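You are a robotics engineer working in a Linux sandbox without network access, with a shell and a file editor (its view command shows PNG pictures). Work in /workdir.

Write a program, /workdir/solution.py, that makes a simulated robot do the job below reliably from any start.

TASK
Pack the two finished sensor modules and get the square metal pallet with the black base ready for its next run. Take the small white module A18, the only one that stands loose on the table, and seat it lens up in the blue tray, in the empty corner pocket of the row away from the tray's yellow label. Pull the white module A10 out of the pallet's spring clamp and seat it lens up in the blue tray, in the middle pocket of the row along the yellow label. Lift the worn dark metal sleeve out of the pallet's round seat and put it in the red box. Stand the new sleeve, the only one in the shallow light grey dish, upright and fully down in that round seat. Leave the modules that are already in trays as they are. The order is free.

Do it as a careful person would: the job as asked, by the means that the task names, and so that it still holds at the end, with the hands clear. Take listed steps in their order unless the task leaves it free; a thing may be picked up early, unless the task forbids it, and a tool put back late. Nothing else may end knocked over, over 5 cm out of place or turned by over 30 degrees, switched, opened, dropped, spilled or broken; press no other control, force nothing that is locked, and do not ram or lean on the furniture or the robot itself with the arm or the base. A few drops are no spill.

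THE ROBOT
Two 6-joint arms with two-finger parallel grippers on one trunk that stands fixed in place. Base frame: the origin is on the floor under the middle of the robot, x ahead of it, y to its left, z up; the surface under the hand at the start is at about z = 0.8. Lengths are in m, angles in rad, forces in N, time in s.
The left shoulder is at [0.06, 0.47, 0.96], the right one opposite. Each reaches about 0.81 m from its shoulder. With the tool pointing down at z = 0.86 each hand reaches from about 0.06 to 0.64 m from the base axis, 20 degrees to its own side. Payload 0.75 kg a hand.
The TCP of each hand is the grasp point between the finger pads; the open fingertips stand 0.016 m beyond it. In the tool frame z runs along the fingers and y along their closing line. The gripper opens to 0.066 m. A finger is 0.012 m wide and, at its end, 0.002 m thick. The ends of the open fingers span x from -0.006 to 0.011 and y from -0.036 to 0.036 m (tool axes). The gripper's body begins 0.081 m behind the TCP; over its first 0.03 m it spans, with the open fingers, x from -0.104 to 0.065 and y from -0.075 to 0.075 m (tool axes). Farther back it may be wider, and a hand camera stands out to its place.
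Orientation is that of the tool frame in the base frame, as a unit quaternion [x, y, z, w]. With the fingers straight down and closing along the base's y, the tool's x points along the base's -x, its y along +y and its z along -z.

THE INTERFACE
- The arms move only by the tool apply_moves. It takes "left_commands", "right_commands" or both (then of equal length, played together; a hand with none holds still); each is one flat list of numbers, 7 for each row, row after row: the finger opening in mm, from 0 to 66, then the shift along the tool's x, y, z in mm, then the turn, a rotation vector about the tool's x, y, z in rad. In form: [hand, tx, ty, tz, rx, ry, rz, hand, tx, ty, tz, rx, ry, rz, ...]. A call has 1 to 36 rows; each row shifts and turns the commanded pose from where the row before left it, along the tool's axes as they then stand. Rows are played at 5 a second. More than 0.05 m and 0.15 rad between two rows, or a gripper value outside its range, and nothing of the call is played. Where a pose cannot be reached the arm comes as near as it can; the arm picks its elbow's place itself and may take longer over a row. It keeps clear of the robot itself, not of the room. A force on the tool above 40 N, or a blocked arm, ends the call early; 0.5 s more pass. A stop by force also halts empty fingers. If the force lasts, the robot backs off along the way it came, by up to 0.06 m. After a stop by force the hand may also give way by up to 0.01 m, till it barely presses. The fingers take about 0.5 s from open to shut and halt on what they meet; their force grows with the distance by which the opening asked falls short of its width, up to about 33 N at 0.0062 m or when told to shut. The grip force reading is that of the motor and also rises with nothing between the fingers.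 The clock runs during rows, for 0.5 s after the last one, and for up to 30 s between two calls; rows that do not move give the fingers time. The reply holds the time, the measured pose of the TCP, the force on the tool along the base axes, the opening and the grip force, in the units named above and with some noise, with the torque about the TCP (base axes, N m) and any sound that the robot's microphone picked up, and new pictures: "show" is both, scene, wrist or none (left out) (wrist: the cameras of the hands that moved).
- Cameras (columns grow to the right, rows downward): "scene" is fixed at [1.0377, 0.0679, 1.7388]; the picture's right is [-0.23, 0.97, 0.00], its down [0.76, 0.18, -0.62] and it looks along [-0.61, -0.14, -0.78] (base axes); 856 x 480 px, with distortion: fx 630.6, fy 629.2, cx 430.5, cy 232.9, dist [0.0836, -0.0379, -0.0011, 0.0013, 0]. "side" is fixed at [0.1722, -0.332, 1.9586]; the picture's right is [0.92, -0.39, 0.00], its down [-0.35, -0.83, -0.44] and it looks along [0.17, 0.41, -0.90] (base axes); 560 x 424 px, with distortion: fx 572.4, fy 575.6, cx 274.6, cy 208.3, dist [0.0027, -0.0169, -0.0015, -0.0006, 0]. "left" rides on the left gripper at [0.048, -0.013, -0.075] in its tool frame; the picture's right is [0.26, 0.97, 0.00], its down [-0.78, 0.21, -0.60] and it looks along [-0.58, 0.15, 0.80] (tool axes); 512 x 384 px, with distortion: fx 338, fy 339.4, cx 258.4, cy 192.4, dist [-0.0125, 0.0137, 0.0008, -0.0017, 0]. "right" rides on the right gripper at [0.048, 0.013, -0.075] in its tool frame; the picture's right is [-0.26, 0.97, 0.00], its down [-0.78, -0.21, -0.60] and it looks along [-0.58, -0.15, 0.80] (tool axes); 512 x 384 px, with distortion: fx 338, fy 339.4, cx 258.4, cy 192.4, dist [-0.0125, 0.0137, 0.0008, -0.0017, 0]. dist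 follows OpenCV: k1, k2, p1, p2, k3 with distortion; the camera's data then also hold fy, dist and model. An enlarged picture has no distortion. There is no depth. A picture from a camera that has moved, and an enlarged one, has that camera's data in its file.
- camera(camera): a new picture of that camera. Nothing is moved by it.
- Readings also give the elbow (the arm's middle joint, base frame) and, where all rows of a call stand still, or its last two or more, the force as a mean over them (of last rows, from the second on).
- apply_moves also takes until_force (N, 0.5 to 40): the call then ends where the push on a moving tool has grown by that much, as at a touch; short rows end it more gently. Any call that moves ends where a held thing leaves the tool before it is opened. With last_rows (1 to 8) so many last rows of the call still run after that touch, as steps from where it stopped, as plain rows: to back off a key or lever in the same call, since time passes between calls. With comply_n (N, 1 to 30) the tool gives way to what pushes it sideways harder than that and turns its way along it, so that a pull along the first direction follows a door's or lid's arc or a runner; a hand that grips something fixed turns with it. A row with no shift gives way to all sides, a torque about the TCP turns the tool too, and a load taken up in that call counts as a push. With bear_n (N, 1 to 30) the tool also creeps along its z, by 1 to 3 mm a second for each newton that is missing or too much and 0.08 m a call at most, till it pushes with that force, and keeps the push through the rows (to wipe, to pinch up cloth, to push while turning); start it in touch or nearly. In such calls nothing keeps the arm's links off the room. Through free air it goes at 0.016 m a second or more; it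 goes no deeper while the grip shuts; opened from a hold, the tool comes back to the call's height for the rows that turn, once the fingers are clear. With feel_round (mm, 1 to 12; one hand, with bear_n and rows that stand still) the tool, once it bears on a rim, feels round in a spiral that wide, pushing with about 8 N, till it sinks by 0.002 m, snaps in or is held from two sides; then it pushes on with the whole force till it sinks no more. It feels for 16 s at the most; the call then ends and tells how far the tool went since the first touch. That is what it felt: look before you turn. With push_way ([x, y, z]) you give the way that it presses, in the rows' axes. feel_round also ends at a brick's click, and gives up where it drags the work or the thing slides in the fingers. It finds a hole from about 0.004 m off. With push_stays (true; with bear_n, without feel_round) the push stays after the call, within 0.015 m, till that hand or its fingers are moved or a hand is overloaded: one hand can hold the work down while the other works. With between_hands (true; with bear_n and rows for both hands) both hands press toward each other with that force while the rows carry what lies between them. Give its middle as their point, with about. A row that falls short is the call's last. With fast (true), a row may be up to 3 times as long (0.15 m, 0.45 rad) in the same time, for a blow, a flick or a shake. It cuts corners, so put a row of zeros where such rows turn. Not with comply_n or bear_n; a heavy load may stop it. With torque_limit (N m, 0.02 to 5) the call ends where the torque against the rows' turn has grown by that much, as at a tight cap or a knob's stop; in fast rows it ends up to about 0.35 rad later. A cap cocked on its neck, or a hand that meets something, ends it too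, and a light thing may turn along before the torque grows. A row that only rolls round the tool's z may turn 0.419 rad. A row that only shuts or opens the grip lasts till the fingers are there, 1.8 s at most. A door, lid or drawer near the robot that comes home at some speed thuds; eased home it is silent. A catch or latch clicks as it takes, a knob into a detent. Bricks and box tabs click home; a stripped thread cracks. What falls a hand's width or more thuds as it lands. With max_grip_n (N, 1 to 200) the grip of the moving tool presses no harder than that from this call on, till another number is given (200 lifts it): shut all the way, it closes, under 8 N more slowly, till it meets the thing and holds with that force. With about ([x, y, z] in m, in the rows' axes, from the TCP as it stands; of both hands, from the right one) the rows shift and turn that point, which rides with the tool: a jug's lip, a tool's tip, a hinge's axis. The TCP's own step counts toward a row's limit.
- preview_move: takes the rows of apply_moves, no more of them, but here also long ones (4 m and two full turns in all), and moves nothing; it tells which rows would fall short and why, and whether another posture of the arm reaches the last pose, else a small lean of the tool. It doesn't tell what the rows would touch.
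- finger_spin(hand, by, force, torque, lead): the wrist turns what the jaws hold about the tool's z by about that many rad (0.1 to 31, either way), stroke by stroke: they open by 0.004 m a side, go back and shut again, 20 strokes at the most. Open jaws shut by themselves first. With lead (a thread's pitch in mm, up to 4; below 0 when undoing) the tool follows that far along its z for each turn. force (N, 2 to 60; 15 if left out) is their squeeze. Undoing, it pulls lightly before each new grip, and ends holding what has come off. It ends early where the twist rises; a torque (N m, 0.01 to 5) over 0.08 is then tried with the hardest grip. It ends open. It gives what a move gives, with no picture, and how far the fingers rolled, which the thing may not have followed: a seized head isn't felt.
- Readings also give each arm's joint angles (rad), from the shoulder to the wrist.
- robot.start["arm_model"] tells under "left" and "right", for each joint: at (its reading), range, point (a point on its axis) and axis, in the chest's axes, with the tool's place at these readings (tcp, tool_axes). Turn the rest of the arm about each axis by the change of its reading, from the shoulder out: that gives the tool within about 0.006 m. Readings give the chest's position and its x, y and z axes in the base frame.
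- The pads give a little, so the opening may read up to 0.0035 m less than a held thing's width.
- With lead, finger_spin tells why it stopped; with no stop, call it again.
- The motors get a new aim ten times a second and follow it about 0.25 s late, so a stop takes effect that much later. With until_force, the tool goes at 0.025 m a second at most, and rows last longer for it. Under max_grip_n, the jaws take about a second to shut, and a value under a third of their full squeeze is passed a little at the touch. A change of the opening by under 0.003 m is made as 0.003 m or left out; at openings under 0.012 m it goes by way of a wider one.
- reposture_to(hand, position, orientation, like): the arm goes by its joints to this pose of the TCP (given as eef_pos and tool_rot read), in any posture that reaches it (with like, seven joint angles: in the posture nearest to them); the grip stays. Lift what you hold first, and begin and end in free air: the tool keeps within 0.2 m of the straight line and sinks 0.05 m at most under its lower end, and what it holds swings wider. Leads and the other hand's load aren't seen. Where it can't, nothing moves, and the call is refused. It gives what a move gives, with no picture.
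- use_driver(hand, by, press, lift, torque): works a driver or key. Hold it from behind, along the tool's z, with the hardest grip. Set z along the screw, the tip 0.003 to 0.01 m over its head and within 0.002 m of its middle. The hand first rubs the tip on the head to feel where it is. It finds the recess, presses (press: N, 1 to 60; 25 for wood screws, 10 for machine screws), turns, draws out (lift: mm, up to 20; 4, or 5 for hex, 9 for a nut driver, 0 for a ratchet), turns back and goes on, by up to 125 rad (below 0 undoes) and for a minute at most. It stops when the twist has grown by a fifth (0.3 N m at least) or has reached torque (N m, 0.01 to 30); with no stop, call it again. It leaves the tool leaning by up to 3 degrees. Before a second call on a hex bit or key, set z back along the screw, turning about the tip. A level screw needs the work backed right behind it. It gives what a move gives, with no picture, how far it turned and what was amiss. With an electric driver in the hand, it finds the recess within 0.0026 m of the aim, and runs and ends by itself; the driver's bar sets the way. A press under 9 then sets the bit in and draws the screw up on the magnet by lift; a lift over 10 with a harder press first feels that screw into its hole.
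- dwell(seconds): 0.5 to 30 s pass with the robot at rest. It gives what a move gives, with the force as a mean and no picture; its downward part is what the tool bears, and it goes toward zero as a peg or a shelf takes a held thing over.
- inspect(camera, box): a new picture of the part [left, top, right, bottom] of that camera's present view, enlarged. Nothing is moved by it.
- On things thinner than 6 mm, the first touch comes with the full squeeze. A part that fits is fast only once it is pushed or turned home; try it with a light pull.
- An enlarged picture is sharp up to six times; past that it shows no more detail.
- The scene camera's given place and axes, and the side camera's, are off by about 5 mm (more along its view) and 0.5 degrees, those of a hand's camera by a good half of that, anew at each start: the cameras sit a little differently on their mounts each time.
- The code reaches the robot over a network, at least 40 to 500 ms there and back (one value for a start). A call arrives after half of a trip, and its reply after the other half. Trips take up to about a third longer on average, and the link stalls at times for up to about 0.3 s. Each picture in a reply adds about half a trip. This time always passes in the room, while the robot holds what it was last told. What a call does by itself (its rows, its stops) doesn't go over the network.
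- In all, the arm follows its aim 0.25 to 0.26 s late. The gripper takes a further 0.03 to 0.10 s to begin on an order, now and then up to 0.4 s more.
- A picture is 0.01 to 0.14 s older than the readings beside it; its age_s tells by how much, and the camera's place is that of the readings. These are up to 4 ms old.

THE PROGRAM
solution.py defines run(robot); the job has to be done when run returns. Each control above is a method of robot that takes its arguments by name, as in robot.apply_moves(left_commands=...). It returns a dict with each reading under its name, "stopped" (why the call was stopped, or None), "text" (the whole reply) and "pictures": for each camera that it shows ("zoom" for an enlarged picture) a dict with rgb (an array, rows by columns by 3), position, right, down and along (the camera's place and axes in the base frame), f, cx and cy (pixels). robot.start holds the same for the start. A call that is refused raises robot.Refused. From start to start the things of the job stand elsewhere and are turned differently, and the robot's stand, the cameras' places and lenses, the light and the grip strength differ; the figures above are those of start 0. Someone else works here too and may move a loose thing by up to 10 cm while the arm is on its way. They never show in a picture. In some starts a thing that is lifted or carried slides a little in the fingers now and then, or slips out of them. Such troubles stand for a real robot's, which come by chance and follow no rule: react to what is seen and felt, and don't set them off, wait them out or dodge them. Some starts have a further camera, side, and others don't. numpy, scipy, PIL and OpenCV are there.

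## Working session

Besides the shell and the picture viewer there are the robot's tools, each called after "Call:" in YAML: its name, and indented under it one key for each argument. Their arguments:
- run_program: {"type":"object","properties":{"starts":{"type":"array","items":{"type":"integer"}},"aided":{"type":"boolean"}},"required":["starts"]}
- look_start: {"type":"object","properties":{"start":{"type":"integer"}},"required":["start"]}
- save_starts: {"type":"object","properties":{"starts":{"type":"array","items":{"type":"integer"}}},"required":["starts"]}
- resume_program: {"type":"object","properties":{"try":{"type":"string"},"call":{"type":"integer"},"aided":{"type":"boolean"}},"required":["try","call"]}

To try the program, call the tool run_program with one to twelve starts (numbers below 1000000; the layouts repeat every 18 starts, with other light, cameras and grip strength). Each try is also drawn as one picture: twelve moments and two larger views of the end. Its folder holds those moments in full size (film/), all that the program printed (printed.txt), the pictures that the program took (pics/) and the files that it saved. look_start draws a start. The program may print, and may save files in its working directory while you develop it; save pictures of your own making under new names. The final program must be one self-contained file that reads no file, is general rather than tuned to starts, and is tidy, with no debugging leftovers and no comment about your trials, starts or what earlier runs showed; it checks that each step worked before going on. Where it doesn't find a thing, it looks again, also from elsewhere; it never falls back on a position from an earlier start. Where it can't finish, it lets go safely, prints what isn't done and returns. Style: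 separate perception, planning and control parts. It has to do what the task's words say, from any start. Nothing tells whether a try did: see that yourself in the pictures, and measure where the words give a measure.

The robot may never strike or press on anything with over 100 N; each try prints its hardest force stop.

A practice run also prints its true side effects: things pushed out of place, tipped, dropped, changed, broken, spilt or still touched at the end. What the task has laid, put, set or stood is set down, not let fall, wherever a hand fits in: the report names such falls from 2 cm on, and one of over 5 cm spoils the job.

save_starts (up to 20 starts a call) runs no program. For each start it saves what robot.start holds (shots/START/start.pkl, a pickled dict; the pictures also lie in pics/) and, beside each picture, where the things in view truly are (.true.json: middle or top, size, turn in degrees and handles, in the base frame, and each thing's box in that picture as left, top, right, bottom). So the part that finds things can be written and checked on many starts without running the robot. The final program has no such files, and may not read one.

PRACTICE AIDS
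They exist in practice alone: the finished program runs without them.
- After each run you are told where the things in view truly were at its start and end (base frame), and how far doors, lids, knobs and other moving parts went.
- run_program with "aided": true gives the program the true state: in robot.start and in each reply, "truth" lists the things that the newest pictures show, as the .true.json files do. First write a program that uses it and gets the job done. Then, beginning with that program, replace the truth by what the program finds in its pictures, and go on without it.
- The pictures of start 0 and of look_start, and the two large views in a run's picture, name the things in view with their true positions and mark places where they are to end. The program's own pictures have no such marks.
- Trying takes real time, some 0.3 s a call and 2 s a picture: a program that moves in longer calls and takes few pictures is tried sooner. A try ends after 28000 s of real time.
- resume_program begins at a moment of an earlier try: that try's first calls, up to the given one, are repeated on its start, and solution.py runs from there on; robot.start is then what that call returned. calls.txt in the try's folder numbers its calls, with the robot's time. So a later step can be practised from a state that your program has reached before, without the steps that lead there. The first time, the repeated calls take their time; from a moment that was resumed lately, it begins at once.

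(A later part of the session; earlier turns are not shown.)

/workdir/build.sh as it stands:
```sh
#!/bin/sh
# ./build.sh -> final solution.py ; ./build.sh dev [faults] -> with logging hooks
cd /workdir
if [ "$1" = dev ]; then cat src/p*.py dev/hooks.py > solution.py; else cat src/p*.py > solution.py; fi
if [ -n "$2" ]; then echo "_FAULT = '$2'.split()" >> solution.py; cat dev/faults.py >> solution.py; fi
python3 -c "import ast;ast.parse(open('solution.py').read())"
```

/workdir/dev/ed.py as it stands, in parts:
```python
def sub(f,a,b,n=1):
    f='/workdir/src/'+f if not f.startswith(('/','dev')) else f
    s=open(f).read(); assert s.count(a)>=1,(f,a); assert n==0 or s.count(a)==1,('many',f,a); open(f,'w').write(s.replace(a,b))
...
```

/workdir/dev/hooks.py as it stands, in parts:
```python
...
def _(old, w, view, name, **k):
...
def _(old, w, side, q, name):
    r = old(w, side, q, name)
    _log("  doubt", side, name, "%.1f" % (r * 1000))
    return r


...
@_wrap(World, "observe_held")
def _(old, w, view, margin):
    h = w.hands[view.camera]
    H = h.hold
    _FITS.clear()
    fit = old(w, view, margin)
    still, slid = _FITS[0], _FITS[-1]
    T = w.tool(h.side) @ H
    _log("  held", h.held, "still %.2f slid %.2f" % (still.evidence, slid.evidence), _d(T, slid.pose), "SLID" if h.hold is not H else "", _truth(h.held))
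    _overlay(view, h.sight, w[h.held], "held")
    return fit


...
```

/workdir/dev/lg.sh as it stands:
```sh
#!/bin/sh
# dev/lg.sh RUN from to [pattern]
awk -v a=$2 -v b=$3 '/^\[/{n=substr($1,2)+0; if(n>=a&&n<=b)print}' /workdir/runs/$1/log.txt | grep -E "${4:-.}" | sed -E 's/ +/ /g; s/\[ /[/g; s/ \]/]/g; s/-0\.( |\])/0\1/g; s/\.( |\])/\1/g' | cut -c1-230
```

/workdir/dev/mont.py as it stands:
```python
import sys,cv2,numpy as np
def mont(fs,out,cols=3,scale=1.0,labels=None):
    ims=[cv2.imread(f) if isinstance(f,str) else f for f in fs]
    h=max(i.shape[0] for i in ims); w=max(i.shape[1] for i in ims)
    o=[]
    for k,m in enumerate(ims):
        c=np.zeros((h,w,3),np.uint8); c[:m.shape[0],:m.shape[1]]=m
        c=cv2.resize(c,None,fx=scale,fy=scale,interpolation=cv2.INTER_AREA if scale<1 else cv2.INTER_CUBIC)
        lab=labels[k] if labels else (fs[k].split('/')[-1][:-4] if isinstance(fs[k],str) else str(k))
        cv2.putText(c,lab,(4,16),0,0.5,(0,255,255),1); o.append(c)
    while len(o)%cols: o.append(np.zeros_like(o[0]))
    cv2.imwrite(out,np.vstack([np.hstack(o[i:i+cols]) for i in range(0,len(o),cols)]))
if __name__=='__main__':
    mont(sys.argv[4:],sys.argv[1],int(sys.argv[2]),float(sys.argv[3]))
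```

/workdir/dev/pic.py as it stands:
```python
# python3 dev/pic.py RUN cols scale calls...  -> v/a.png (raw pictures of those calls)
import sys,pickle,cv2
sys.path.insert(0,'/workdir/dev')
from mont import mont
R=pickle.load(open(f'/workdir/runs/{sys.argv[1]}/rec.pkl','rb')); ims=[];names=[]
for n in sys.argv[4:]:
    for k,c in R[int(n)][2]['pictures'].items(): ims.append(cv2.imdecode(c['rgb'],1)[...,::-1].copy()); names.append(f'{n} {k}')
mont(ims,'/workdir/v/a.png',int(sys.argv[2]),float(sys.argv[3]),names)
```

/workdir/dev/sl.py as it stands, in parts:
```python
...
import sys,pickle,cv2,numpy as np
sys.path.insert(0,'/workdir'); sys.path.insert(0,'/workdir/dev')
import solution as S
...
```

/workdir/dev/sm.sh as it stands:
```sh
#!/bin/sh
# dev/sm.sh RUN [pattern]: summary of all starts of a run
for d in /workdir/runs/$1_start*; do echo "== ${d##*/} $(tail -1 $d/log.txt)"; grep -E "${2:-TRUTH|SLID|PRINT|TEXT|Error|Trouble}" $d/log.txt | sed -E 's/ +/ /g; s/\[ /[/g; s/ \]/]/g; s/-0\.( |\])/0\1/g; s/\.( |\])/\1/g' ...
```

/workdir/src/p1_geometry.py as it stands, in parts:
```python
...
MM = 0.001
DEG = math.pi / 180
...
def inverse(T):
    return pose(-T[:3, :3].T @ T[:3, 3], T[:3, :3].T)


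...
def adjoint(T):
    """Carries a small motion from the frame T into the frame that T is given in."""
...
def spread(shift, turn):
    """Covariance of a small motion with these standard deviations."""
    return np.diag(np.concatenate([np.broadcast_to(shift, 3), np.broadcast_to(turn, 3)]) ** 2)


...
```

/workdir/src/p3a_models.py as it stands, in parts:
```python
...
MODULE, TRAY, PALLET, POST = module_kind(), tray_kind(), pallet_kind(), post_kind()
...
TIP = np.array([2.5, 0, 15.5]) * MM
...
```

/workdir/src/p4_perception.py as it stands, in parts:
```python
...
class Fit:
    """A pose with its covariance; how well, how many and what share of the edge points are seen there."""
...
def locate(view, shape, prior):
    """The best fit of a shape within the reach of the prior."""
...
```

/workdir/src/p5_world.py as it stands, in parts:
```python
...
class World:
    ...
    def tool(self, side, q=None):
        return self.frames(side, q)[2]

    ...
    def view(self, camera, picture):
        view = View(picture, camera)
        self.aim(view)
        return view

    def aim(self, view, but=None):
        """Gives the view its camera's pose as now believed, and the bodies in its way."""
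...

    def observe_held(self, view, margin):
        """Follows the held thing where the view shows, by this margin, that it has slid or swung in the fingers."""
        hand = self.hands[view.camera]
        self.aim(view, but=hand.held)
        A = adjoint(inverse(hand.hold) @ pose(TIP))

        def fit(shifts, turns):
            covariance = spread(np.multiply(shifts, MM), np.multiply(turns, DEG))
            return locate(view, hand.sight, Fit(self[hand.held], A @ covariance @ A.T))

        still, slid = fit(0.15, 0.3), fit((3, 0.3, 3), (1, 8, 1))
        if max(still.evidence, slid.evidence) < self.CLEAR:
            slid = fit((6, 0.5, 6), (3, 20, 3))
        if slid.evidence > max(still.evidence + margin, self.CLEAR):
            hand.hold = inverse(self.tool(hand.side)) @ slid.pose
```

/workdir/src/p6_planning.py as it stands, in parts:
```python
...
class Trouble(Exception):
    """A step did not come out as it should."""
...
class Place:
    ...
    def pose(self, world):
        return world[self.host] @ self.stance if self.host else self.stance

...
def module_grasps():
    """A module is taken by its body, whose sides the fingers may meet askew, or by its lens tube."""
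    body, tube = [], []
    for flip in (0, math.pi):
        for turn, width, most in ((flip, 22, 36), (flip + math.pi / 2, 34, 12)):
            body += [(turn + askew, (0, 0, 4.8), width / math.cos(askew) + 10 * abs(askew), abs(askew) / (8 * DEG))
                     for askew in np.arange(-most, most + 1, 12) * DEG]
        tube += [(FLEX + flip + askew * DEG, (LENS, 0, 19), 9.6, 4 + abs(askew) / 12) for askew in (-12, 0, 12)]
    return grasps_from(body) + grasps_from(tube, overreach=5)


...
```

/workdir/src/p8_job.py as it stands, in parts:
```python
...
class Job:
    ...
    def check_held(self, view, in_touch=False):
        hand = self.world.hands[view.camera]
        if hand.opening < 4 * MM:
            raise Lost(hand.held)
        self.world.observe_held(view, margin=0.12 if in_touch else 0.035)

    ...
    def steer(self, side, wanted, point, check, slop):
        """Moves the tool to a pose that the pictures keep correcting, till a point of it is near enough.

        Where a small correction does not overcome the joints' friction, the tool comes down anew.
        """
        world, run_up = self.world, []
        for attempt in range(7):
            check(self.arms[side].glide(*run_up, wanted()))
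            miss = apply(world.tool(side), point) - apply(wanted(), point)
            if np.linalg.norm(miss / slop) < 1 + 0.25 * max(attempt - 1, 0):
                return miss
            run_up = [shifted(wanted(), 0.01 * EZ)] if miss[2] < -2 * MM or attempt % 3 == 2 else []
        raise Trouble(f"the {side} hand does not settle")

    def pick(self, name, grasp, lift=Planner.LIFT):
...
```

```bash
cd /workdir && python3 - <<'E'
import sys
sys.path.insert(0,'/workdir/dev')
from ed import *
s=open('src/p5_world.py').read()
i=s.index('    def observe_held(')
s=s[:i]+'''    def observe_held(self, view, in_touch):
        """Follows the held thing where the view clearly shows that it has slid down or swung in the fingers.

        A sleeve, which is held by its middle, hardly swings unless it touches something.
        """
        hand = self.hands[view.camera]
        self.aim(view, but=hand.held)
        A = adjoint(inverse(hand.hold) @ pose(TIP))

        def fit(covariance):
            return locate(view, hand.sight, Fit(self[hand.held], A @ covariance @ A.T))

        is_module = self.kinds[hand.held] is MODULE
        down = np.r_[self.tool(hand.side)[2, :3] * (3 * MM, 0, 3 * MM), 0, 0, 0]
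        swing = (8 if is_module else 4 if in_touch else 1.5) * DEG
        play = spread((0.7 * MM, 0.3 * MM, 0.7 * MM), (DEG, swing, DEG)) + np.outer(down, down)
        still, slid = fit(spread(0.15 * MM, 0.3 * DEG)), fit(play)
        if is_module and max(still.evidence, slid.evidence) < self.CLEAR:
            slid = fit(5 * play)
        if slid.evidence > max(still.evidence + (0.12 if in_touch else 0.035), self.CLEAR):
            hand.hold = inverse(self.tool(hand.side)) @ slid.pose
'''
open('src/p5_world.py','w').write(s)
sub('p8_job.py','self.world.observe_held(view, margin=0.12 if in_touch else 0.035)','self.world.observe_held(view, in_touch)')
sub('p8_job.py','''                return miss
''','''                return miss
            if attempt > 1 and miss[2] > 5 * MM:
                raise Trouble(f"the {side} hand is held back")
''')
E
dev/lg.sh 023_start92 27 36 | cut -c1-170; dev/lg.sh 023_start91 50 56 | cut -c1-170;  dev/lg.sh 023_start89 80 102 "held|STEER|PUT|LETGO|move" | cut -c1-130
```

```text
[27] move l t=106 rows 12 open 22.7 F [3.6 0.1 -4.2]
[27] bend 1.81 dq [0 -105 -52 1 158 0] miss [0.7 -4 -2.6 -1.4 -2.2 0.6] mm [-1.7 0.2 -2.1]
[27] obs le box sc 0.66 n 123 sh 0.54 sd 1.7 chi 4 inn [-0.2 -0.1 1.7 0 0.4 0] 
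[27] obs le worn sc 0.65 n 49 sh 1.00 sd 0.8 chi 1 inn [-0.3 0.6 -0.1 0.1 0 0] 
[27] PUT worn [-3.8 -2 -0.1 0 0 -0.2] true [-5 -2 -2] tilt 0 play [0.1 -11.7 -7.2 -0.4 -3.2 -0.3 1.4 15.4 8.2 1.4 2.7 1.4 -34.3 20.3] err [-0.7 0.9 -0.2 0.6 1 -0.4] [7.2 
[27] PLAN A10 left w 34 tilt 20 r 0.0 to tray [310.2 -71.8 804.5] yaw 90
[28] move l t=108 rows 2 open 46.7 F [3.7 0.4 -2.7]
[29] move l t=115 rows 30 open 46.7 F [-12.2 12.8 -5.7]
[29] bend 1.10 dq [-648 283 -709 -244 663 -1383] miss [0.7 0.8 0.2 0.4 -1 0.5] mm [-0.4 -0.1 0.4]
[29] obs le dish sc 0.64 n 138 sh 0.65 sd 8.3 chi 1 inn [-0.5 -3.1 -3.1 0 -0.2 -0.4] 
[29] obs le pallet sc 0.58 n 519 sh 0.73 sd 2.1 chi 2 inn [1.3 -0.6 -1.2 -0.3 -0.4 0.2] 
[29] obs le A10 sc 0.51 n 140 sh 1.00 sd 1.6 chi 0 inn [0.3 0.3 -0.1 0 0 0.2] 
[30] move l t=118 rows 10 open 46.7 F [-2.2 2.4 -0.9]
[30] bend 1.21 dq [-3 20 102 1 -127 26] miss [-0.1 -0.9 -2.1 -0.4 1.9 -0.8] mm [-0.1 0.3 -1]
[30] obs le pallet sc 0.59 n 423 sh 0.63 sd 1.5 chi 2 inn [-0.1 -0.2 -0.1 0.2 0.2 -0.1] 
[30] obs le A10 sc 0.60 n 145 sh 1.00 sd 0.6 chi 1 inn [0 0.1 -0.4 0.1 0 0] 
[30] STEER 1 miss [-0.4 0.8 -0.5]
[31] move l t=121 rows 10 open 46.7 F [-3.1 2.9 0.2]
[31] bend 1.29 dq [-17 16 79 -6 -93 8] miss [-0.9 1.2 0.3 -0.9 1.7 0.3] mm [0.8 0 0.4]
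[31] obs le pallet sc 0.60 n 380 sh 0.56 sd 1.3 chi 2 inn [-0.4 -0.1 0.2 0 0.3 0] 
[31] obs le A10 sc 0.57 n 151 sh 1.00 sd 0.6 chi 1 inn [-0.1 -0.1 -0.3 0 0 0] 
[31] STEER 1 miss [0.9 0 0.4]
[32] move l t=124 rows 8 open 46.7 F [2.2 -2 1.3]
[32] bend 1.33 dq [-9 15 40 -9 -48 7] miss [0.1 -1.7 -1.7 0.1 4.6 2.8] mm [0.1 -0.2 -1.3]
[32] obs le pallet sc 0.59 n 345 sh 0.49 sd 1.0 chi 0 inn [-0.1 -0.2 -0.1 0 0.1 0] 
[32] obs le A10 sc 0.45 n 171 sh 0.98 sd 0.6 chi 0 inn [-0.1 0 -0.3 0 0 0.1] 
[32] STEER 1 miss [0.1 -0.1 -1]
[33] move l t=126 rows 2 open 43.8 F [5.7 -4.7 2]
[33] PRINT the fingers did not close on A10
[34] move l t=128 rows 2 open 53.0 F [-2.2 3.5 -0.9]
[35] move l t=131 rows 11 open 53.0 F [-2.8 2 -4.6]
[35] bend 1.20 dq [26 -22 -130 12 154 -15] miss [0.1 -8 2.2 -0.4 -2 1.1] mm [0 0.1 -2.9]
[35] PLAN A10 left w 34 tilt -20 r 0.0 to tray [310.2 -72 804.5] yaw -90
[36] move l t=133 rows 2 open 46.9 F [9.1 -10 -0.7]
[50] TRUTH worn was held [371 93 859] [372 97 854] tilt 90 yaw -42.0
[50] TEXT ['stops so far: 1, the hardest at 42 N']
[50] move l t=171 rows 2 open 22.6 F [-3.7 0.8 -0.6]
[50] LETGO worn settled 0.15 askew 0.34 [1.4 0.3 -0.6 -0.1 0.8 0.9] [3 3.3 -1.2 9.1 -6.5 3.4] true [48 -273 37] tilt 90
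[51] TEXT ['stops so far: 1, the hardest at 42 N']
[51] move l t=175 rows 12 open 22.6 F [13.5 -5.9 -4.1]
[51] bend 1.16 dq [83 -14 -73 48 106 -34] miss [-1.2 -4.6 5.1 0.5 -0.1 5.2] mm [1.3 -0.1 -0.9]
[51] obs le pallet sc 0.68 n 353 sh 0.53 sd 1.4 chi 0 inn [0.1 -0.2 -0.4 0 -0.1 0.1] 
[51] obs le worn sc 0.34 n 95 sh 1.00 sd 1.1 chi 18 inn [-3.1 1.5 2.3 -5.1 -2.5 0] 
[51] PUT worn [0.6 5 1.1 4.1 -9 3.1] true [48 -273 37] tilt 90 play [-0.6 13.5 -18.6 3.3 -4.2 4.2 2.2 15.7 5.3 0.7 3.6 5.5 16.6 59.5] err [-0.1 -0.3 0.4 -0.4 0.3 0.4] [4.
[51] PLAN worn left w 15 tilt -5 r 0.0 to box [326.2 373.8 803.4] yaw 163
[52] TEXT ['stops so far: 1, the hardest at 42 N']
[52] move l t=177 rows 2 open 27.6 F [-0.4 0.6 0.9]
[53] TEXT ['stops so far: 1, the hardest at 42 N']
[53] move l t=184 rows 30 open 27.6 F [9.1 -10.4 1.7]
[53] bend 0.91 dq [-489 -191 -239 1018 15 761] miss [0.1 -8 16.2 -6.7 -9 -6.5] mm [2.2 -0.7 0.8]
[53] obs le dish sc 0.66 n 169 sh 0.71 sd 7.9 chi 1 inn [-0.7 -3.8 1.1 -0.2 0.1 -0.1] 
[53] obs le pallet sc 0.76 n 129 sh 0.18 sd 2.9 chi 1 inn [-1.9 -1.3 2 -0.2 0.3 0.2] 
[53] obs le worn sc 0.20 n 92 sh 1.00 sd 1.2 chi 5 inn [-0.4 -1 0.9 0.9 0.6 0] 
[54] TEXT ['stops so far: 1, the hardest at 42 N']
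[54] move l t=187 rows 10 open 27.6 F [4.4 -5.7 2.2]
[54] bend 0.95 dq [21 30 57 -29 -91 8] miss [1 -13.6 19 -4.3 -10.3 -3] mm [1.7 -1.5 -1.2]
[54] obs le pallet sc 0.76 n 114 sh 0.15 sd 1.3 chi 1 inn [-0.9 0 0.3 0 0.1 0] 
[54] obs le worn sc 0.18 n 83 sh 1.00 sd 0.9 chi 1 inn [0 0 0 0 0 0] UNSEEN
[54] obs le worn sc 0.20 n 92 sh 1.00 sd 6.5 chi 0 inn [0 0 0 0 0 0] UNSEEN
[54] PRINT worn is not where it was
[55] TEXT ['stops so far: 1, the hardest at 42 N']
[55] move l t=193 rows 26 open 27.6 F [6.6 -3.2 2.9]
[55] bend 1.68 dq [450 -1059 746 -45 230 591] miss [-8.4 -1.2 23.6 4.9 -19.8 -5.7] mm [0.2 0.9 6.7]
[56] obs sc pallet sc 0.55 n 700 sh 1.00 sd 1.2 chi 2 inn [0.2 1.1 -0.6 -0.2 -0.4 -0.2] 
[56] obs sc tray sc 0.50 n 266 sh 1.00 sd 0.8 chi 4 inn [0.3 0.4 -0.3 0.2 0 -0.1] 
[56] obs sc box sc 0.80 n 107 sh 1.00 sd 1.1 chi 1 inn [-0.1 -0.7 -0.2 0 -0.1 0] 
[56] obs sc post sc 0.62 n 416 sh 1.00 sd 0.9 chi 8 inn [-0.3 -1.4 0.1 -0.2 -0.1 0.2] 
[56] obs sc dish sc 0.71 n 125 sh 0.95 sd 1.0 chi 10 inn [2 1.2 0.5 0.2 0.3 0.5] 
[80] move l t=270 rows 9 open 13.7 F [-3.5 2.3 -1.1]
[80] held new still 0.50 slid 0.54 [1.2 -1.1 0.3 -3.3 -3.1 0] SLID true [0 0 27] tilt 1
[80] STEER 1 miss [0.5 -0.6 -1.5]
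[81] move l t=273 rows 8 open 13.7 F [-9 5.8 -1.4]
[81] held new still 0.64 slid 0.65 [1 -1 0 -2.7 -2.5 0] true [0 -1 21] tilt 5
[82] move l t=276 rows 7 open 13.7 F [-6.2 4.4 -1.3]
[82] held new still 0.69 slid 0.70 [-0.4 0.4 -0.1 1 1.1 0] true [0 -1 18] tilt 5
[83] move l t=278 rows 7 open 13.7 F [15.6 -11.4 -1]
[83] held new still 0.71 slid 0.71 [-1.2 1.2 0.1 3.1 3.2 0] true [0 0 17] tilt 5
[83] STEER 3 miss [0.6 -0.2 -0.7]
[84] move l t=281 rows 9 open 13.7 F [1.8 -1.3 3.8]
[84] held new still 0.72 slid 0.72 [0 0 -0.5 0.3 0.2 0] true [2 -1 16] tilt 4
[85] move l t=284 rows 9 open 13.5 F [-7.6 5.6 3.2]
[85] held new still 0.71 slid 0.73 [-1.5 1.5 -0.1 4.1 4 0] true [2 -1 16] tilt 4
[86] move l t=287 rows 8 open 13.5 F [-6.1 3.8 -4.4]
[86] held new still 0.58 slid 0.59 [-1.1 1.2 0.6 2.6 2.8 0] true [-1 1 28] tilt 4
[86] STEER 1 miss [-0.5 0 0.7]
[87] move l t=290 rows 8 open 13.5 F [5.3 -2.5 1.3]
[87] held new still 0.64 slid 0.65 [0.9 -0.9 0.1 -2.4 -2.4 0] true [1 0 20] tilt 4
[88] move l t=292 rows 7 open 13.5 F [3.3 -1 1.5]
[88] held new still 0.65 slid 0.66 [1 -1 0 -2.5 -2.4 0] true [0 1 19] tilt 4
[88] STEER 2 miss [0 0.1 1.1]
[89] move l t=295 rows 9 open 13.5 F [-0.4 1 3.2]
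[89] held new still 0.72 slid 0.73 [-1.3 1.2 -0.2 3.5 3.4 0] true [1 0 15] tilt 4
[90] move l t=298 rows 9 open 13.5 F [-9.4 5.5 0.4]
[90] held new still 0.69 slid 0.74 [-2.1 2 0.1 5.8 5.7 0] true [0 -1 15] tilt 7
[91] move l t=301 rows 8 open 13.5 F [5.1 -4.1 -3.7]
[91] held new still 0.59 slid 0.62 [-2 2 0.9 5.2 5.4 0] true [0 0 26] tilt 8
[91] STEER 1 miss [0.2 -0.9 -1.5]
[92] move l t=304 rows 7 open 13.5 F [-14.5 10.6 -1.7]
[92] held new still 0.64 slid 0.68 [-1 0.9 0 2.7 2.7 0] true [0 3 20] tilt 7
[93] move l t=306 rows 7 open 13.5 F [-6.5 5.7 -2.5]
[93] held new still 0.68 slid 0.72 [-2.1 2 0.3 5.5 5.6 0] true [1 2 17] tilt 8
[94] move l t=309 rows 7 open 13.5 F [16.5 -12.2 -1.5]
[94] held new still 0.69 slid 0.73 [-2.1 2.1 0.2 5.9 5.8 0] true [0 1 15] tilt 7
[94] STEER 3 miss [-0.2 0 -2.2]
[95] move l t=312 rows 8 open 13.5 F [2.9 -1.5 4.6]
[95] held new still 0.69 slid 0.75 [-2.2 2.1 0.1 6.1 6 0] true [0 0 15] tilt 7
[96] move l t=314 rows 9 open 13.3 F [-13.1 6.7 0.4]
[96] held new still 0.58 slid 0.74 [-2.7 2.6 0.2 7.7 7.5 0] SLID true [0 0 15] tilt 9
[97] move l t=317 rows 9 open 13.3 F [10.1 -6.9 -1.9]
[97] held new still 0.65 slid 0.66 [-0.1 0.1 0.4 -0.2 0 0] true [1 0 29] tilt 1
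[97] STEER 1 miss [1.2 -0.4 1.1]
[98] move l t=320 rows 8 open 13.3 F [-5.3 4.3 0.6]
[98] held new still 0.66 slid 0.66 [0 0 0.4 -0.5 -0.3 0] true [-1 0 19] tilt 1
[99] move l t=323 rows 7 open 13.3 F [-3.3 1.2 0.2]
[99] held new still 0.67 slid 0.68 [-0.8 0.8 0.7 1.3 1.6 0] true [0 -1 19] tilt 2
[99] STEER 2 miss [0.6 -0.1 0.5]
[100] move l t=326 rows 9 open 13.3 F [4.5 -2.3 1.4]
[100] held new still 0.76 slid 0.76 [-0.6 0.6 0 1.7 1.7 0] true [0 -1 12] tilt 2
[101] move l t=327 rows 2 open 22.3 F [4.3 -2.6 0.8]
[101] LETGO new settled 0.71 askew 0.73 [0 0.3 -0.3 -0.2 0.9 0] [-0.9 -0.1 -0.7 -0.8 3.3 0] true [0 -1 11] tilt 0
[102] move l t=331 rows 12 open 22.3 F [14.4 -8.4 -0.3]
[102] PUT new [0.2 0 0 0 0.8 0] true [0 -1 11] tilt 0 play [-0.3 -15.1 -4.8 -1.6 -0.7 -0.9 1.8 19.9 4.3 1.7 2.6 2 -54.7 30.7] err 
```

```bash
cd /workdir && python3 - <<'E'
import sys
sys.path.insert(0,'/workdir/dev')
from ed import *
sub('p6_planning.py','(0, 0, 4.8)','(0, 0, 5.2)')
s=open('dev/hooks.py').read()
s=s.replace('def _(old, w, view, margin):','def _(old, w, view, in_touch):').replace('old(w, view, margin)','old(w, view, in_touch)')
open('dev/hooks.py','w').write(s)
E
./build.sh dev "Lworn Lnew"
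```

```text
(no output)
```

Call:
run_program:
  starts: [91,97,98,99]
  aided: true

```text
start 91: the program ran to its end; ended at 479 s after 150 calls; force stops 0; side effects: none; picture: runs/024_start91/film.png
truly, at the start (base frame, m): sensor module middle [0.602, 0.039, 0.814], turned -76.0 degrees; blue module tray back right pocket top [0.362, -0.124, 0.805], turned -90.0 degrees; sensor module middle [0.295, 0.126, 0.872], turned -90.0 degrees; blue module tray front middle pocket top [0.308, -0.07, 0.805], turned -90.0 degrees; worn lens sleeve middle [0.346, 0.142, 0.858], turned -90.0 degrees; red reject box middle [0.323, 0.372, 0.817], turned -167.0 degrees; lens sleeve middle [0.52, 0.185, 0.815], turned -90.0 degrees; round pallet seat top [0.346, 0.142, 0.847], turned -90.0 degrees; blue module tray middle [0.335, -0.07, 0.807], turned -90.0 degrees; sensor module middle [0.362, -0.016, 0.819], turned -90.0 degrees; nest jaw middle [0.305, 0.095, 0.852], slid to 0.0004 (shut 0.0, open 0.006); workpiece pallet middle [0.325, 0.13, 0.835], turned -90.0 degrees; sleeve dish middle [0.52, 0.185, 0.808], turned -86.0 degrees; sensor module middle [0.522, -0.269, 0.819], turned -88.0 degrees; pressure knob middle [0.585, 0.37, 0.866], turned to 0.0 degrees (shut -90.0, open 45.0); sensor module middle [0.576, -0.267, 0.819], turned -88.0 degrees
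truly, at the end (base frame, m): sensor module middle [0.362, -0.123, 0.819], turned -90.0 degrees; blue module tray back right pocket top [0.362, -0.124, 0.805], turned -90.0 degrees; sensor module middle [0.308, -0.07, 0.819], turned 91.0 degrees; blue module tray front middle pocket top [0.308, -0.07, 0.805], turned -90.0 degrees; worn lens sleeve middle [0.32, 0.371, 0.815], turned -74.0 degrees; red reject box middle [0.323, 0.372, 0.817], turned -167.0 degrees; lens sleeve middle [0.346, 0.142, 0.858], turned -87.0 degrees; round pallet seat top [0.346, 0.142, 0.847], turned -90.0 degrees; workpiece pallet middle [0.325, 0.13, 0.835], turned -90.0 degrees; nest jaw middle [0.305, 0.095, 0.852], slid to -0.0 (shut 0.0, open 0.006); sensor module middle [0.524, -0.377, 0.819], turned -88.0 degrees; sensor module middle [0.523, -0.323, 0.819], turned -88.0 degrees; trim dial middle [0.55, -0.468, 0.849], turned to 0.0 degrees (shut -90.0, open 90.0); pressure knob middle [0.585, 0.37, 0.866], turned to 0.0 degrees (shut -90.0, open 45.0); sensor module middle [0.522, -0.269, 0.819], turned -88.0 degrees; store button middle [0.542, -0.522, 0.843], slid to -0.0 (shut 0.0, open 0.003)
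truly, parts that move: nest jaw slides from 0 (shut) to 6 (open) mm: 0.4 at the start, -0 to 0.6 on the way, -0 at the end; pressure knob turns from -90 (shut) to 45 (open) degrees: 0 at the start, 0 to 0 on the way, 0 at the end; trim dial turns from -90 (shut) to 90 (open) degrees: 0 at the start, 0 to 0 on the way, 0 at the end; air valve lever turns from 0 (shut) to 90 (open) degrees: 0 at the start, 0 to 0 on the way, 0 at the end; store button slides from 0 (shut) to 3 (open) mm: -0 at the start, -0 to -0 on the way, -0 at the end
the held thing left the tool
the left hand does not settle
the held thing left the tool

start 97: the program ran to its end; ended at 678 s after 234 calls; force stops 0; side effects: none; picture: runs/024_start97/film.png
truly, at the start (base frame, m): sensor module middle [0.602, 0.033, 0.814], turned -109.0 degrees; blue module tray back right pocket top [0.522, -0.124, 0.805], turned -90.0 degrees; sensor module middle [0.455, 0.126, 0.872], turned -90.0 degrees; blue module tray front middle pocket top [0.468, -0.07, 0.805], turned -90.0 degrees; worn lens sleeve middle [0.506, 0.142, 0.858], turned -90.0 degrees; red reject box middle [0.379, 0.405, 0.817], turned 142.0 degrees; lens sleeve middle [0.68, 0.185, 0.815], turned -90.0 degrees; round pallet seat top [0.506, 0.142, 0.847], turned -90.0 degrees; blue module tray middle [0.495, -0.07, 0.807], turned -90.0 degrees; nest jaw middle [0.465, 0.095, 0.852], slid to 0.0004 (shut 0.0, open 0.006); sensor module middle [0.522, -0.016, 0.819], turned -90.0 degrees; workpiece pallet middle [0.485, 0.13, 0.835], turned -90.0 degrees; pressure knob middle [0.635, 0.37, 0.866], turned to 0.0 degrees (shut -90.0, open 45.0); air valve lever middle [0.635, 0.471, 0.865], turned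 to 0.0 degrees (shut 0.0, open 90.0); sleeve dish middle [0.68, 0.185, 0.808], turned -86.0 degrees; sensor module middle [0.682, -0.269, 0.819], turned -88.0 degrees
truly, at the end (base frame, m): sensor module middle [0.522, -0.123, 0.819], turned -90.0 degrees; blue module tray back right pocket top [0.522, -0.124, 0.805], turned -90.0 degrees; sensor module middle [0.468, -0.069, 0.819], turned -90.0 degrees; blue module tray front middle pocket top [0.468, -0.07, 0.805], turned -90.0 degrees; worn lens sleeve middle [0.511, 0.126, 0.857], turned 159.0 degrees; red reject box middle [0.379, 0.405, 0.817], turned 142.0 degrees; lens sleeve middle [0.68, 0.185, 0.815], turned -90.0 degrees; round pallet seat top [0.506, 0.142, 0.847], turned -90.0 degrees; nest jaw middle [0.465, 0.095, 0.852], slid to -0.0 (shut 0.0, open 0.006); workpiece pallet middle [0.485, 0.13, 0.835], turned -90.0 degrees; trim dial middle [0.6, -0.468, 0.849], turned to 0.0 degrees (shut -90.0, open 90.0); pressure knob middle [0.635, 0.37, 0.866], turned to 0.0 degrees (shut -90.0, open 45.0)
truly, parts that move: nest jaw slides from 0 (shut) to 6 (open) mm: 0.4 at the start, -0 to 0.6 on the way, -0 at the end; pressure knob turns from -90 (shut) to 45 (open) degrees: 0 at the start, 0 to 0 on the way, 0 at the end; air valve lever turns from 0 (shut) to 90 (open) degrees: 0 at the start, 0 to 0 on the way, 0 at the end; trim dial turns from -90 (shut) to 90 (open) degrees: 0 at the start, 0 to 0 on the way, 0 at the end; right spares door turns from 0 (shut) to 110 (open) degrees: 0 at the start, 0 to 0 on the way, 0 at the end
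the held thing left the tool
worn is not where it was
worn is not where it was
worn is not where it was
worn is not where it was
worn is not where it was
there is no way to bring worn to its place
the round seat is not free
there is no way to bring worn to its place
the round seat is not free
Not done: the worn sleeve in the red box
Not done: the new sleeve in the round seat

start 98: the program ran to its end; ended at 472 s after 155 calls; force stops 0; side effects: none; picture: runs/024_start98/film.png
truly, at the start (base frame, m): sensor module middle [0.576, -0.017, 0.814], turned -140.0 degrees; blue module tray back right pocket top [0.347, -0.124, 0.805], turned -90.0 degrees; sensor module middle [0.28, 0.126, 0.872], turned -90.0 degrees; blue module tray front middle pocket top [0.293, -0.07, 0.805], turned -90.0 degrees; worn lens sleeve middle [0.331, 0.142, 0.858], turned -90.0 degrees; red reject box middle [0.414, 0.36, 0.817], turned 171.0 degrees; lens sleeve middle [0.505, 0.185, 0.815], turned -90.0 degrees; round pallet seat top [0.331, 0.142, 0.847], turned -90.0 degrees; sensor module middle [0.347, -0.016, 0.819], turned -90.0 degrees; blue module tray middle [0.32, -0.07, 0.807], turned -90.0 degrees; nest jaw middle [0.29, 0.095, 0.852], slid to 0.0004 (shut 0.0, open 0.006); workpiece pallet middle [0.31, 0.13, 0.835], turned -90.0 degrees; sleeve dish middle [0.505, 0.185, 0.808], turned -86.0 degrees; sensor module middle [0.507, -0.269, 0.819], turned -88.0 degrees; pressure knob middle [0.585, 0.37, 0.866], turned to 0.0 degrees (shut -90.0, open 45.0); sensor module middle [0.561, -0.267, 0.819], turned -88.0 degrees
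truly, at the end (base frame, m): sensor module middle [0.348, -0.122, 0.819], turned -90.0 degrees; blue module tray back right pocket top [0.347, -0.124, 0.805], turned -90.0 degrees; sensor module middle [0.293, -0.07, 0.819], turned 90.0 degrees; blue module tray front middle pocket top [0.293, -0.07, 0.805], turned -90.0 degrees; worn lens sleeve middle [0.348, 0.129, 0.856], turned -134.0 degrees; red reject box middle [0.414, 0.36, 0.817], turned 171.0 degrees; lens sleeve middle [0.331, 0.142, 0.858], turned -30.0 degrees; round pallet seat top [0.331, 0.142, 0.847], turned -90.0 degrees; workpiece pallet middle [0.31, 0.13, 0.835], turned -90.0 degrees; nest jaw middle [0.29, 0.095, 0.852], slid to -0.0 (shut 0.0, open 0.006); sensor module middle [0.509, -0.377, 0.819], turned -88.0 degrees; sensor module middle [0.508, -0.323, 0.819], turned -88.0 degrees; trim dial middle [0.55, -0.468, 0.849], turned to 0.0 degrees (shut -90.0, open 90.0); sensor module middle [0.507, -0.269, 0.819], turned -88.0 degrees; pressure knob middle [0.585, 0.37, 0.866], turned to 0.0 degrees (shut -90.0, open 45.0); store button middle [0.542, -0.522, 0.843], slid to -0.0 (shut 0.0, open 0.003)
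truly, parts that move: nest jaw slides from 0 (shut) to 6 (open) mm: 0.4 at the start, -0 to 0.6 on the way, -0 at the end; pressure knob turns from -90 (shut) to 45 (open) degrees: 0 at the start, 0 to 0 on the way, 0 at the end; trim dial turns from -90 (shut) to 90 (open) degrees: 0 at the start, 0 to 0 on the way, 0 at the end; store button slides from 0 (shut) to 3 (open) mm: -0 at the start, -0 to -0 on the way, -0 at the end; air valve lever turns from 0 (shut) to 90 (open) degrees: 0 at the start, 0 to 0 on the way, 0 at the end
the held thing left the tool
worn is not where it was
there is no way to bring worn to its place
A18 is not where it was
the held thing left the tool
there is no way to bring worn to its place
Not done: the worn sleeve in the red box

start 99: the program ran to its end; ended at 449 s after 133 calls; force stops 0; side effects: none; picture: runs/024_start99/film.png
truly, at the start (base frame, m): sensor module middle [0.491, 0.049, 0.814], turned -72.0 degrees; blue module tray back right pocket top [0.391, -0.124, 0.805], turned -90.0 degrees; sensor module middle [0.324, 0.126, 0.872], turned -90.0 degrees; blue module tray front middle pocket top [0.337, -0.07, 0.805], turned -90.0 degrees; worn lens sleeve middle [0.375, 0.142, 0.858], turned -90.0 degrees; red reject box middle [0.408, 0.352, 0.817], turned -95.0 degrees; lens sleeve middle [0.549, 0.185, 0.815], turned -90.0 degrees; round pallet seat top [0.375, 0.142, 0.847], turned -90.0 degrees; blue module tray middle [0.364, -0.07, 0.807], turned -90.0 degrees; sensor module middle [0.391, -0.016, 0.819], turned -90.0 degrees; nest jaw middle [0.334, 0.095, 0.852], slid to 0.0004 (shut 0.0, open 0.006); workpiece pallet middle [0.354, 0.13, 0.835], turned -90.0 degrees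; sensor module middle [0.551, -0.269, 0.819], turned -88.0 degrees; sensor module middle [0.552, -0.323, 0.819], turned -88.0 degrees; sensor module middle [0.605, -0.267, 0.819], turned -88.0 degrees; pressure knob middle [0.535, 0.37, 0.866], turned to 0.0 degrees (shut -90.0, open 45.0)
truly, at the end (base frame, m): sensor module middle [0.391, -0.123, 0.819], turned -90.0 degrees; blue module tray back right pocket top [0.39, -0.122, 0.805], turned -90.0 degrees; sensor module middle [0.336, -0.068, 0.819], turned 90.0 degrees; blue module tray front middle pocket top [0.336, -0.069, 0.805], turned -90.0 degrees; worn lens sleeve middle [0.406, 0.351, 0.815], turned -3.0 degrees; red reject box middle [0.408, 0.352, 0.817], turned -95.0 degrees; lens sleeve middle [0.374, 0.142, 0.858], turned -59.0 degrees; round pallet seat top [0.375, 0.142, 0.847], turned -90.0 degrees; trim dial middle [0.5, -0.468, 0.849], turned to 0.0 degrees (shut -90.0, open 90.0); pressure knob middle [0.535, 0.37, 0.866], turned to 0.0 degrees (shut -90.0, open 45.0); air valve lever middle [0.535, 0.471, 0.865], turned to 0.0 degrees (shut 0.0, open 90.0); workpiece pallet middle [0.354, 0.13, 0.835], turned -90.0 degrees; store button middle [0.492, -0.522, 0.843], slid to -0.0 (shut 0.0, open 0.003); nest jaw middle [0.334, 0.095, 0.852], slid to -0.0 (shut 0.0, open 0.006); test button middle [0.492, -0.555, 0.843], slid to -0.0 (shut 0.0, open 0.003); sensor module middle [0.553, -0.377, 0.819], turned -88.0 degrees
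truly, parts that move: nest jaw slides from 0 (shut) to 6 (open) mm: 0.4 at the start, -0 to 0.6 on the way, -0 at the end; pressure knob turns from -90 (shut) to 45 (open) degrees: 0 at the start, 0 to 0 on the way, 0 at the end; air valve lever turns from 0 (shut) to 90 (open) degrees: 0 at the start, 0 to 0 on the way, 0 at the end; trim dial turns from -90 (shut) to 90 (open) degrees: 0 at the start, 0 to 0 on the way, 0 at the end; store button slides from 0 (shut) to 3 (open) mm: -0 at the start, -0 to -0 on the way, -0 at the end; test button slides from 0 (shut) to 3 (open) mm: -0 at the start, -0 to -0 on the way, -0 at the end; alcohol dispenser dish slides from 0 (shut) to 5 (open) mm: -0 at the start, -0 to -0 on the way, -0 at the end
the held thing left the tool
A18 is not where it was
the held thing left the tool
```

```bash
cd /workdir && dev/sm.sh 024 "TRUTH|FAULT|PRINT|PLAN worn|search" 150 16; python3 dev/pic.py 024_start97 2 1 $(grep -E "move" runs/024_start97/log.txt | sed -n 22,25p | grep -oE "^\[[0-9]+" | tr -d '[')
```

```text
== 024_start91 [150] cpu 113
[7] search scene r113 [('0.54', 334, 139), ('0.18', 333, 168), ('0.17', 282, -36)]
[8] search scene r104 [('0.50', 333, -70), ('0.40', 333, -70), ('0.12', 613, 218)]
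[9] search scene r68 [('0.80', 324, 371), ('0.53', 335, 389), ('0.41', 230, 347)]
[10] search scene r68 [('0.72', 526, 184), ('0.24', 517, -425), ('0.14', 508, 287)]
[11] search scene r135 [('0.63', 545, -165), ('0.63', 545, -165), ('0.51', 549, -154)]
[12] search scene r7 [('0.77', 521, 188), ('0.13', 491, 234), ('0.11', 496, 146)]
[13] search scene r20 [('0.52', 600, 39), ('0.20', 603, 35), ('0.09', 600, 35)]
[14] PLAN worn left w 15 tilt 0 r 0.0 to box [327.8 374.4 803.4] yaw 43
[21] FAULT drop worn from [344.9 145.3 857.9]
[22] TRUTH worn was held [344 142 869] [346 142 858] tilt 0 yaw -88.0
[24] PRINT the held thing left the tool
[28] PLAN worn left w 15 tilt 0 r 0.0 to box [326.8 374.6 803.4] yaw 13
[35] PLAN worn left w 14 tilt -0 r 0.0 to box [326.8 374.5 803.4] yaw 13
[77] PRINT the left hand does not settle
[115] FAULT drop new from [521.4 184 813.8]
[116] TRUTH new was held [521 185 826] [521 184 815] tilt 0 yaw -89.0
== 024_start97 [234] cpu 180
[7] search scene r113 [('0.53', 481, 133), ('0.22', 531, 168), ('0.19', 421, 139)]
[8] search scene r104 [('0.44', 488, -67), ('0.39', 489, -66), ('0.21', 702, -318)]
[9] search scene r68 [('0.77', 377, 410), ('0.38', 389, 392), ('0.34', 686, 205)]
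[10] search scene r68 [('0.54', 679, 185), ('0.27', 633, 354), ('0.26', 633, 354)]
[11] search scene r135 [('0.61', 590, -160), ('0.61', 590, -160), ('0.48', 591, -156)]
[12] search scene r7 [('0.80', 680, 184), ('0.27', 685, 194), ('0.19', 690, 201)]
[13] search scene r20 [('0.10', 603, 38), ('-0.01', 619, 75), ('-0.02', 612, 76)]
[14] search scene r20 [('-0.01', 742, 178), ('-0.02', 709, 164), ('-0.03', 708, 174)]
[15] search scene r20 [('0.61', 599, 29), ('0.27', 597, 24), ('0.21', 601, 25)]
[16] PLAN worn left w 15 tilt -5 r 0.0 to box [380.4 405.7 803.2] yaw 7
[24] FAULT drop worn from [505.4 141.2 866.5]
[25] TRUTH worn was held [505 143 878] [511 126 857] tilt 105 yaw 159.0
[27] PRINT the held thing left the tool
[32] search scene r7 [('0.30', 559, 202), ('0.29', 449, 135), ('0.16', 508, 204)]
[32] search scene r7 [('0.10', 464, 192), ('0.00', 431, 135), ('0.00', 467, 178)]
[33] search scene r7 [('0.15', 609, 41), ('0.10', 627, 45), ('0.07', 625, 70)]
== 024_start98 [155] cpu 121
[7] search scene r113 [('0.53', 306, 131), ('0.26', 334, -32), ('0.20', 758, -213)]
[8] search scene r104 [('0.47', 314, -70), ('0.38', 314, -70), ('0.04', 675, 409)]
[9] search scene r68 [('0.53', 411, 358), ('0.53', 411, 358), ('0.23', 514, 196)]
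[10] search scene r68 [('0.63', 507, 184), ('0.28', 767, -235), ('0.24', 557, 365)]
[11] search scene r135 [('0.58', 534, -170), ('0.58', 534, -170), ('0.47', 536, -166)]
[12] search scene r7 [('0.80', 504, 187), ('0.21', 514, 195), ('0.13', 546, 148)]
[13] search scene r20 [('0.62', 572, -18), ('0.34', 568, -20), ('0.23', 572, -21)]
[14] PLAN worn left w 15 tilt 0 r 0.0 to box [415.8 361 803.4] yaw 20
[21] FAULT drop worn from [328.7 144.9 868.2]
[22] TRUTH worn was held [329 143 880] [344 132 857] tilt 105 yaw -135.0
[24] PRINT the held thing left the tool
[29] search scene r7 [('0.30', 385, 201), ('0.18', 306, 85), ('0.18', 340, 88)]
[29] search scene r7 [('0.36', 321, 88), ('0.12', 288, 86), ('0.00', 253, 107)]
[29] PLAN worn left w 15 tilt 55 r 0.0 to pallet [363.8 103.6 846.7] yaw -105
[33] PRINT worn is not where it was
[38] search scene r7 [('0.24', 386, 201), ('0.19', 307, 87), ('0.18', 280, 192)]
== 024_start99 [133] cpu 110
[7] search scene r113 [('0.53', 354, 129), ('0.23', 659, -101), ('0.19', 348, 152)]
[8] search scene r104 [('0.49', 357, -74), ('0.39', 357, -74), ('0.12', 406, 477)]
[9] search scene r68 [('0.73', 402, 348), ('0.42', 774, -90), ('0.42', 774, -90)]
[10] search scene r68 [('0.73', 547, 184), ('0.27', 677, -270), ('0.21', 523, 314)]
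[11] search scene r135 [('0.58', 492, -159), ('0.58', 492, -159), ('0.47', 491, -160)]
[12] search scene r7 [('0.77', 546, 186), ('0.22', 554, 196), ('0.21', 514, 235)]
[13] search scene r20 [('0.58', 486, 49), ('0.24', 489, 43), ('0.17', 486, 44)]
[14] PLAN worn left w 15 tilt 0 r 0.0 to box [404.7 353.2 803.2] yaw -36
[21] FAULT drop worn from [371.3 145.2 872.6]
[22] TRUTH worn was held [375 143 884] [376 142 858] tilt 0 yaw -89.0
[24] PRINT the held thing left the tool
[28] PLAN worn left w 15 tilt 0 r 0.0 to box [404.6 353.8 803] yaw -65
[35] PLAN worn left w 14 tilt 1 r 0.0 to box [404.6 353.8 803] yaw 85
[75] TRUTH A18 moved [410 101 861] [404 131 861] tilt 0 yaw -30.0
[75] PRINT A18 is not where it was
[79] search scene r20 [('0.41', 401, 133), ('0.14', 422, 195), ('0.14', 419, 199)]
```

```bash
cd /workdir && ./build.sh dev "worn new"; dev/lg.sh 024_start91 66 78 "move|STEER|bend|PLAN|PRINT" | cut -c1-150
```

```text
[66] move l t=227 rows 13 open 35.0 F [-8.1 4.9 0.4]
[66] bend 0.53 dq [-1 -6 2 0 4 1] miss [-0.8 -4.2 7 -2.9 -8.3 1.3] mm [-0.3 0.5 -1]
[66] STEER 4 miss [-0.4 0.4 -0.9]
[67] move l t=229 rows 2 open 21.0 F [-10 4.7 -0.4]
[68] move l t=232 rows 12 open 21.0 F [26.2 -14.7 -1.7]
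[68] bend 0.50 dq [0 -49 -22 31 58 -51] miss [1.7 1 0.3 -6.3 4.3 3.8] mm [0.6 -0.3 0.5]
[68] PLAN A18 left w 21 tilt -40 r 0.0 to tray [359.4 -121.6 804.4] yaw -90
[69] move l t=238 rows 19 open 21.0 F [9.9 -17.7 -2.5]
[69] bend 0.86 dq [-459 -202 362 19 -235 -114] miss [1.2 2.1 -3.5 4.9 2.7 -5.8] mm [-1 -0.4 0.5]
[70] move l t=241 rows 9 open 21.0 F [-8.1 12.2 -0.7]
[70] bend 0.88 dq [2 35 15 -29 -35 35] miss [0.6 5.7 -10.4 -3.2 2.7 -2.2] mm [-0.8 1.6 -0.3]
[70] STEER 1 miss [-0.4 0.8 -1.1]
[71] move l t=244 rows 7 open 21.0 F [2.7 -3.6 -0.7]
[71] bend 0.89 dq [2 19 -6 -17 -7 16] miss [-0.7 -5.5 7.3 -8.2 -1.7 11.3] mm [1.3 -0.1 -1.5]
[72] move l t=246 rows 7 open 21.0 F [10.1 -13.7 -4]
[72] bend 0.89 dq [1 -5 7 -14 -1 16] miss [1.2 -3.6 6.1 -6 0.7 6.9] mm [0.5 -1 -0.3]
[73] move l t=249 rows 7 open 21.0 F [3.2 -7.7 -3.9]
[73] bend 0.89 dq [1 -4 7 -8 1 9] miss [-0.5 -2.3 6 3.6 -0.4 -5.2] mm [0.7 -1.2 1]
[74] move l t=252 rows 11 open 21.0 F [-3.2 4.9 -0.9]
[74] bend 0.88 dq [-1 -1 3 5 2 -7] miss [-0.7 5.9 -17.2 0.3 6.9 -4.6] mm [-0.6 2.9 -2.2]
[75] move l t=256 rows 11 open 21.0 F [-8.5 12.2 -0.3]
[75] bend 0.89 dq [-1 5 -15 -2 6 -2] miss [-1.8 -10.7 9 -11.3 -2.7 11.8] mm [2 0.8 -4.5]
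[76] move l t=260 rows 11 open 21.0 F [10.2 -13.7 -0.5]
[76] bend 0.89 dq [-1 -11 9 -12 -3 14] miss [0.6 -7.4 16 -10.3 -6.9 13.6] mm [1 -1.6 0.2]
[77] move l t=263 rows 10 open 21.0 F [7.6 -10.8 0.7]
[77] bend 0.89 dq [0 -8 17 -10 -7 12] miss [-2.9 6.6 -0.7 4 -3 -5.5] mm [1.3 0.3 4.1]
[77] PRINT the left hand does not settle
[78] move l t=267 rows 11 open 21.0 F [8.1 -12.8 -3.8]
[78] bend 0.86 dq [0 -60 -26 59 71 -77] miss [-0.5 2.9 -5.7 -3 5.7 -1.5] mm [0.8 0.8 -0.1]
[78] PLAN A18 left w 21 tilt -40 r 0.0 to None [455 -95 800] yaw -60
```

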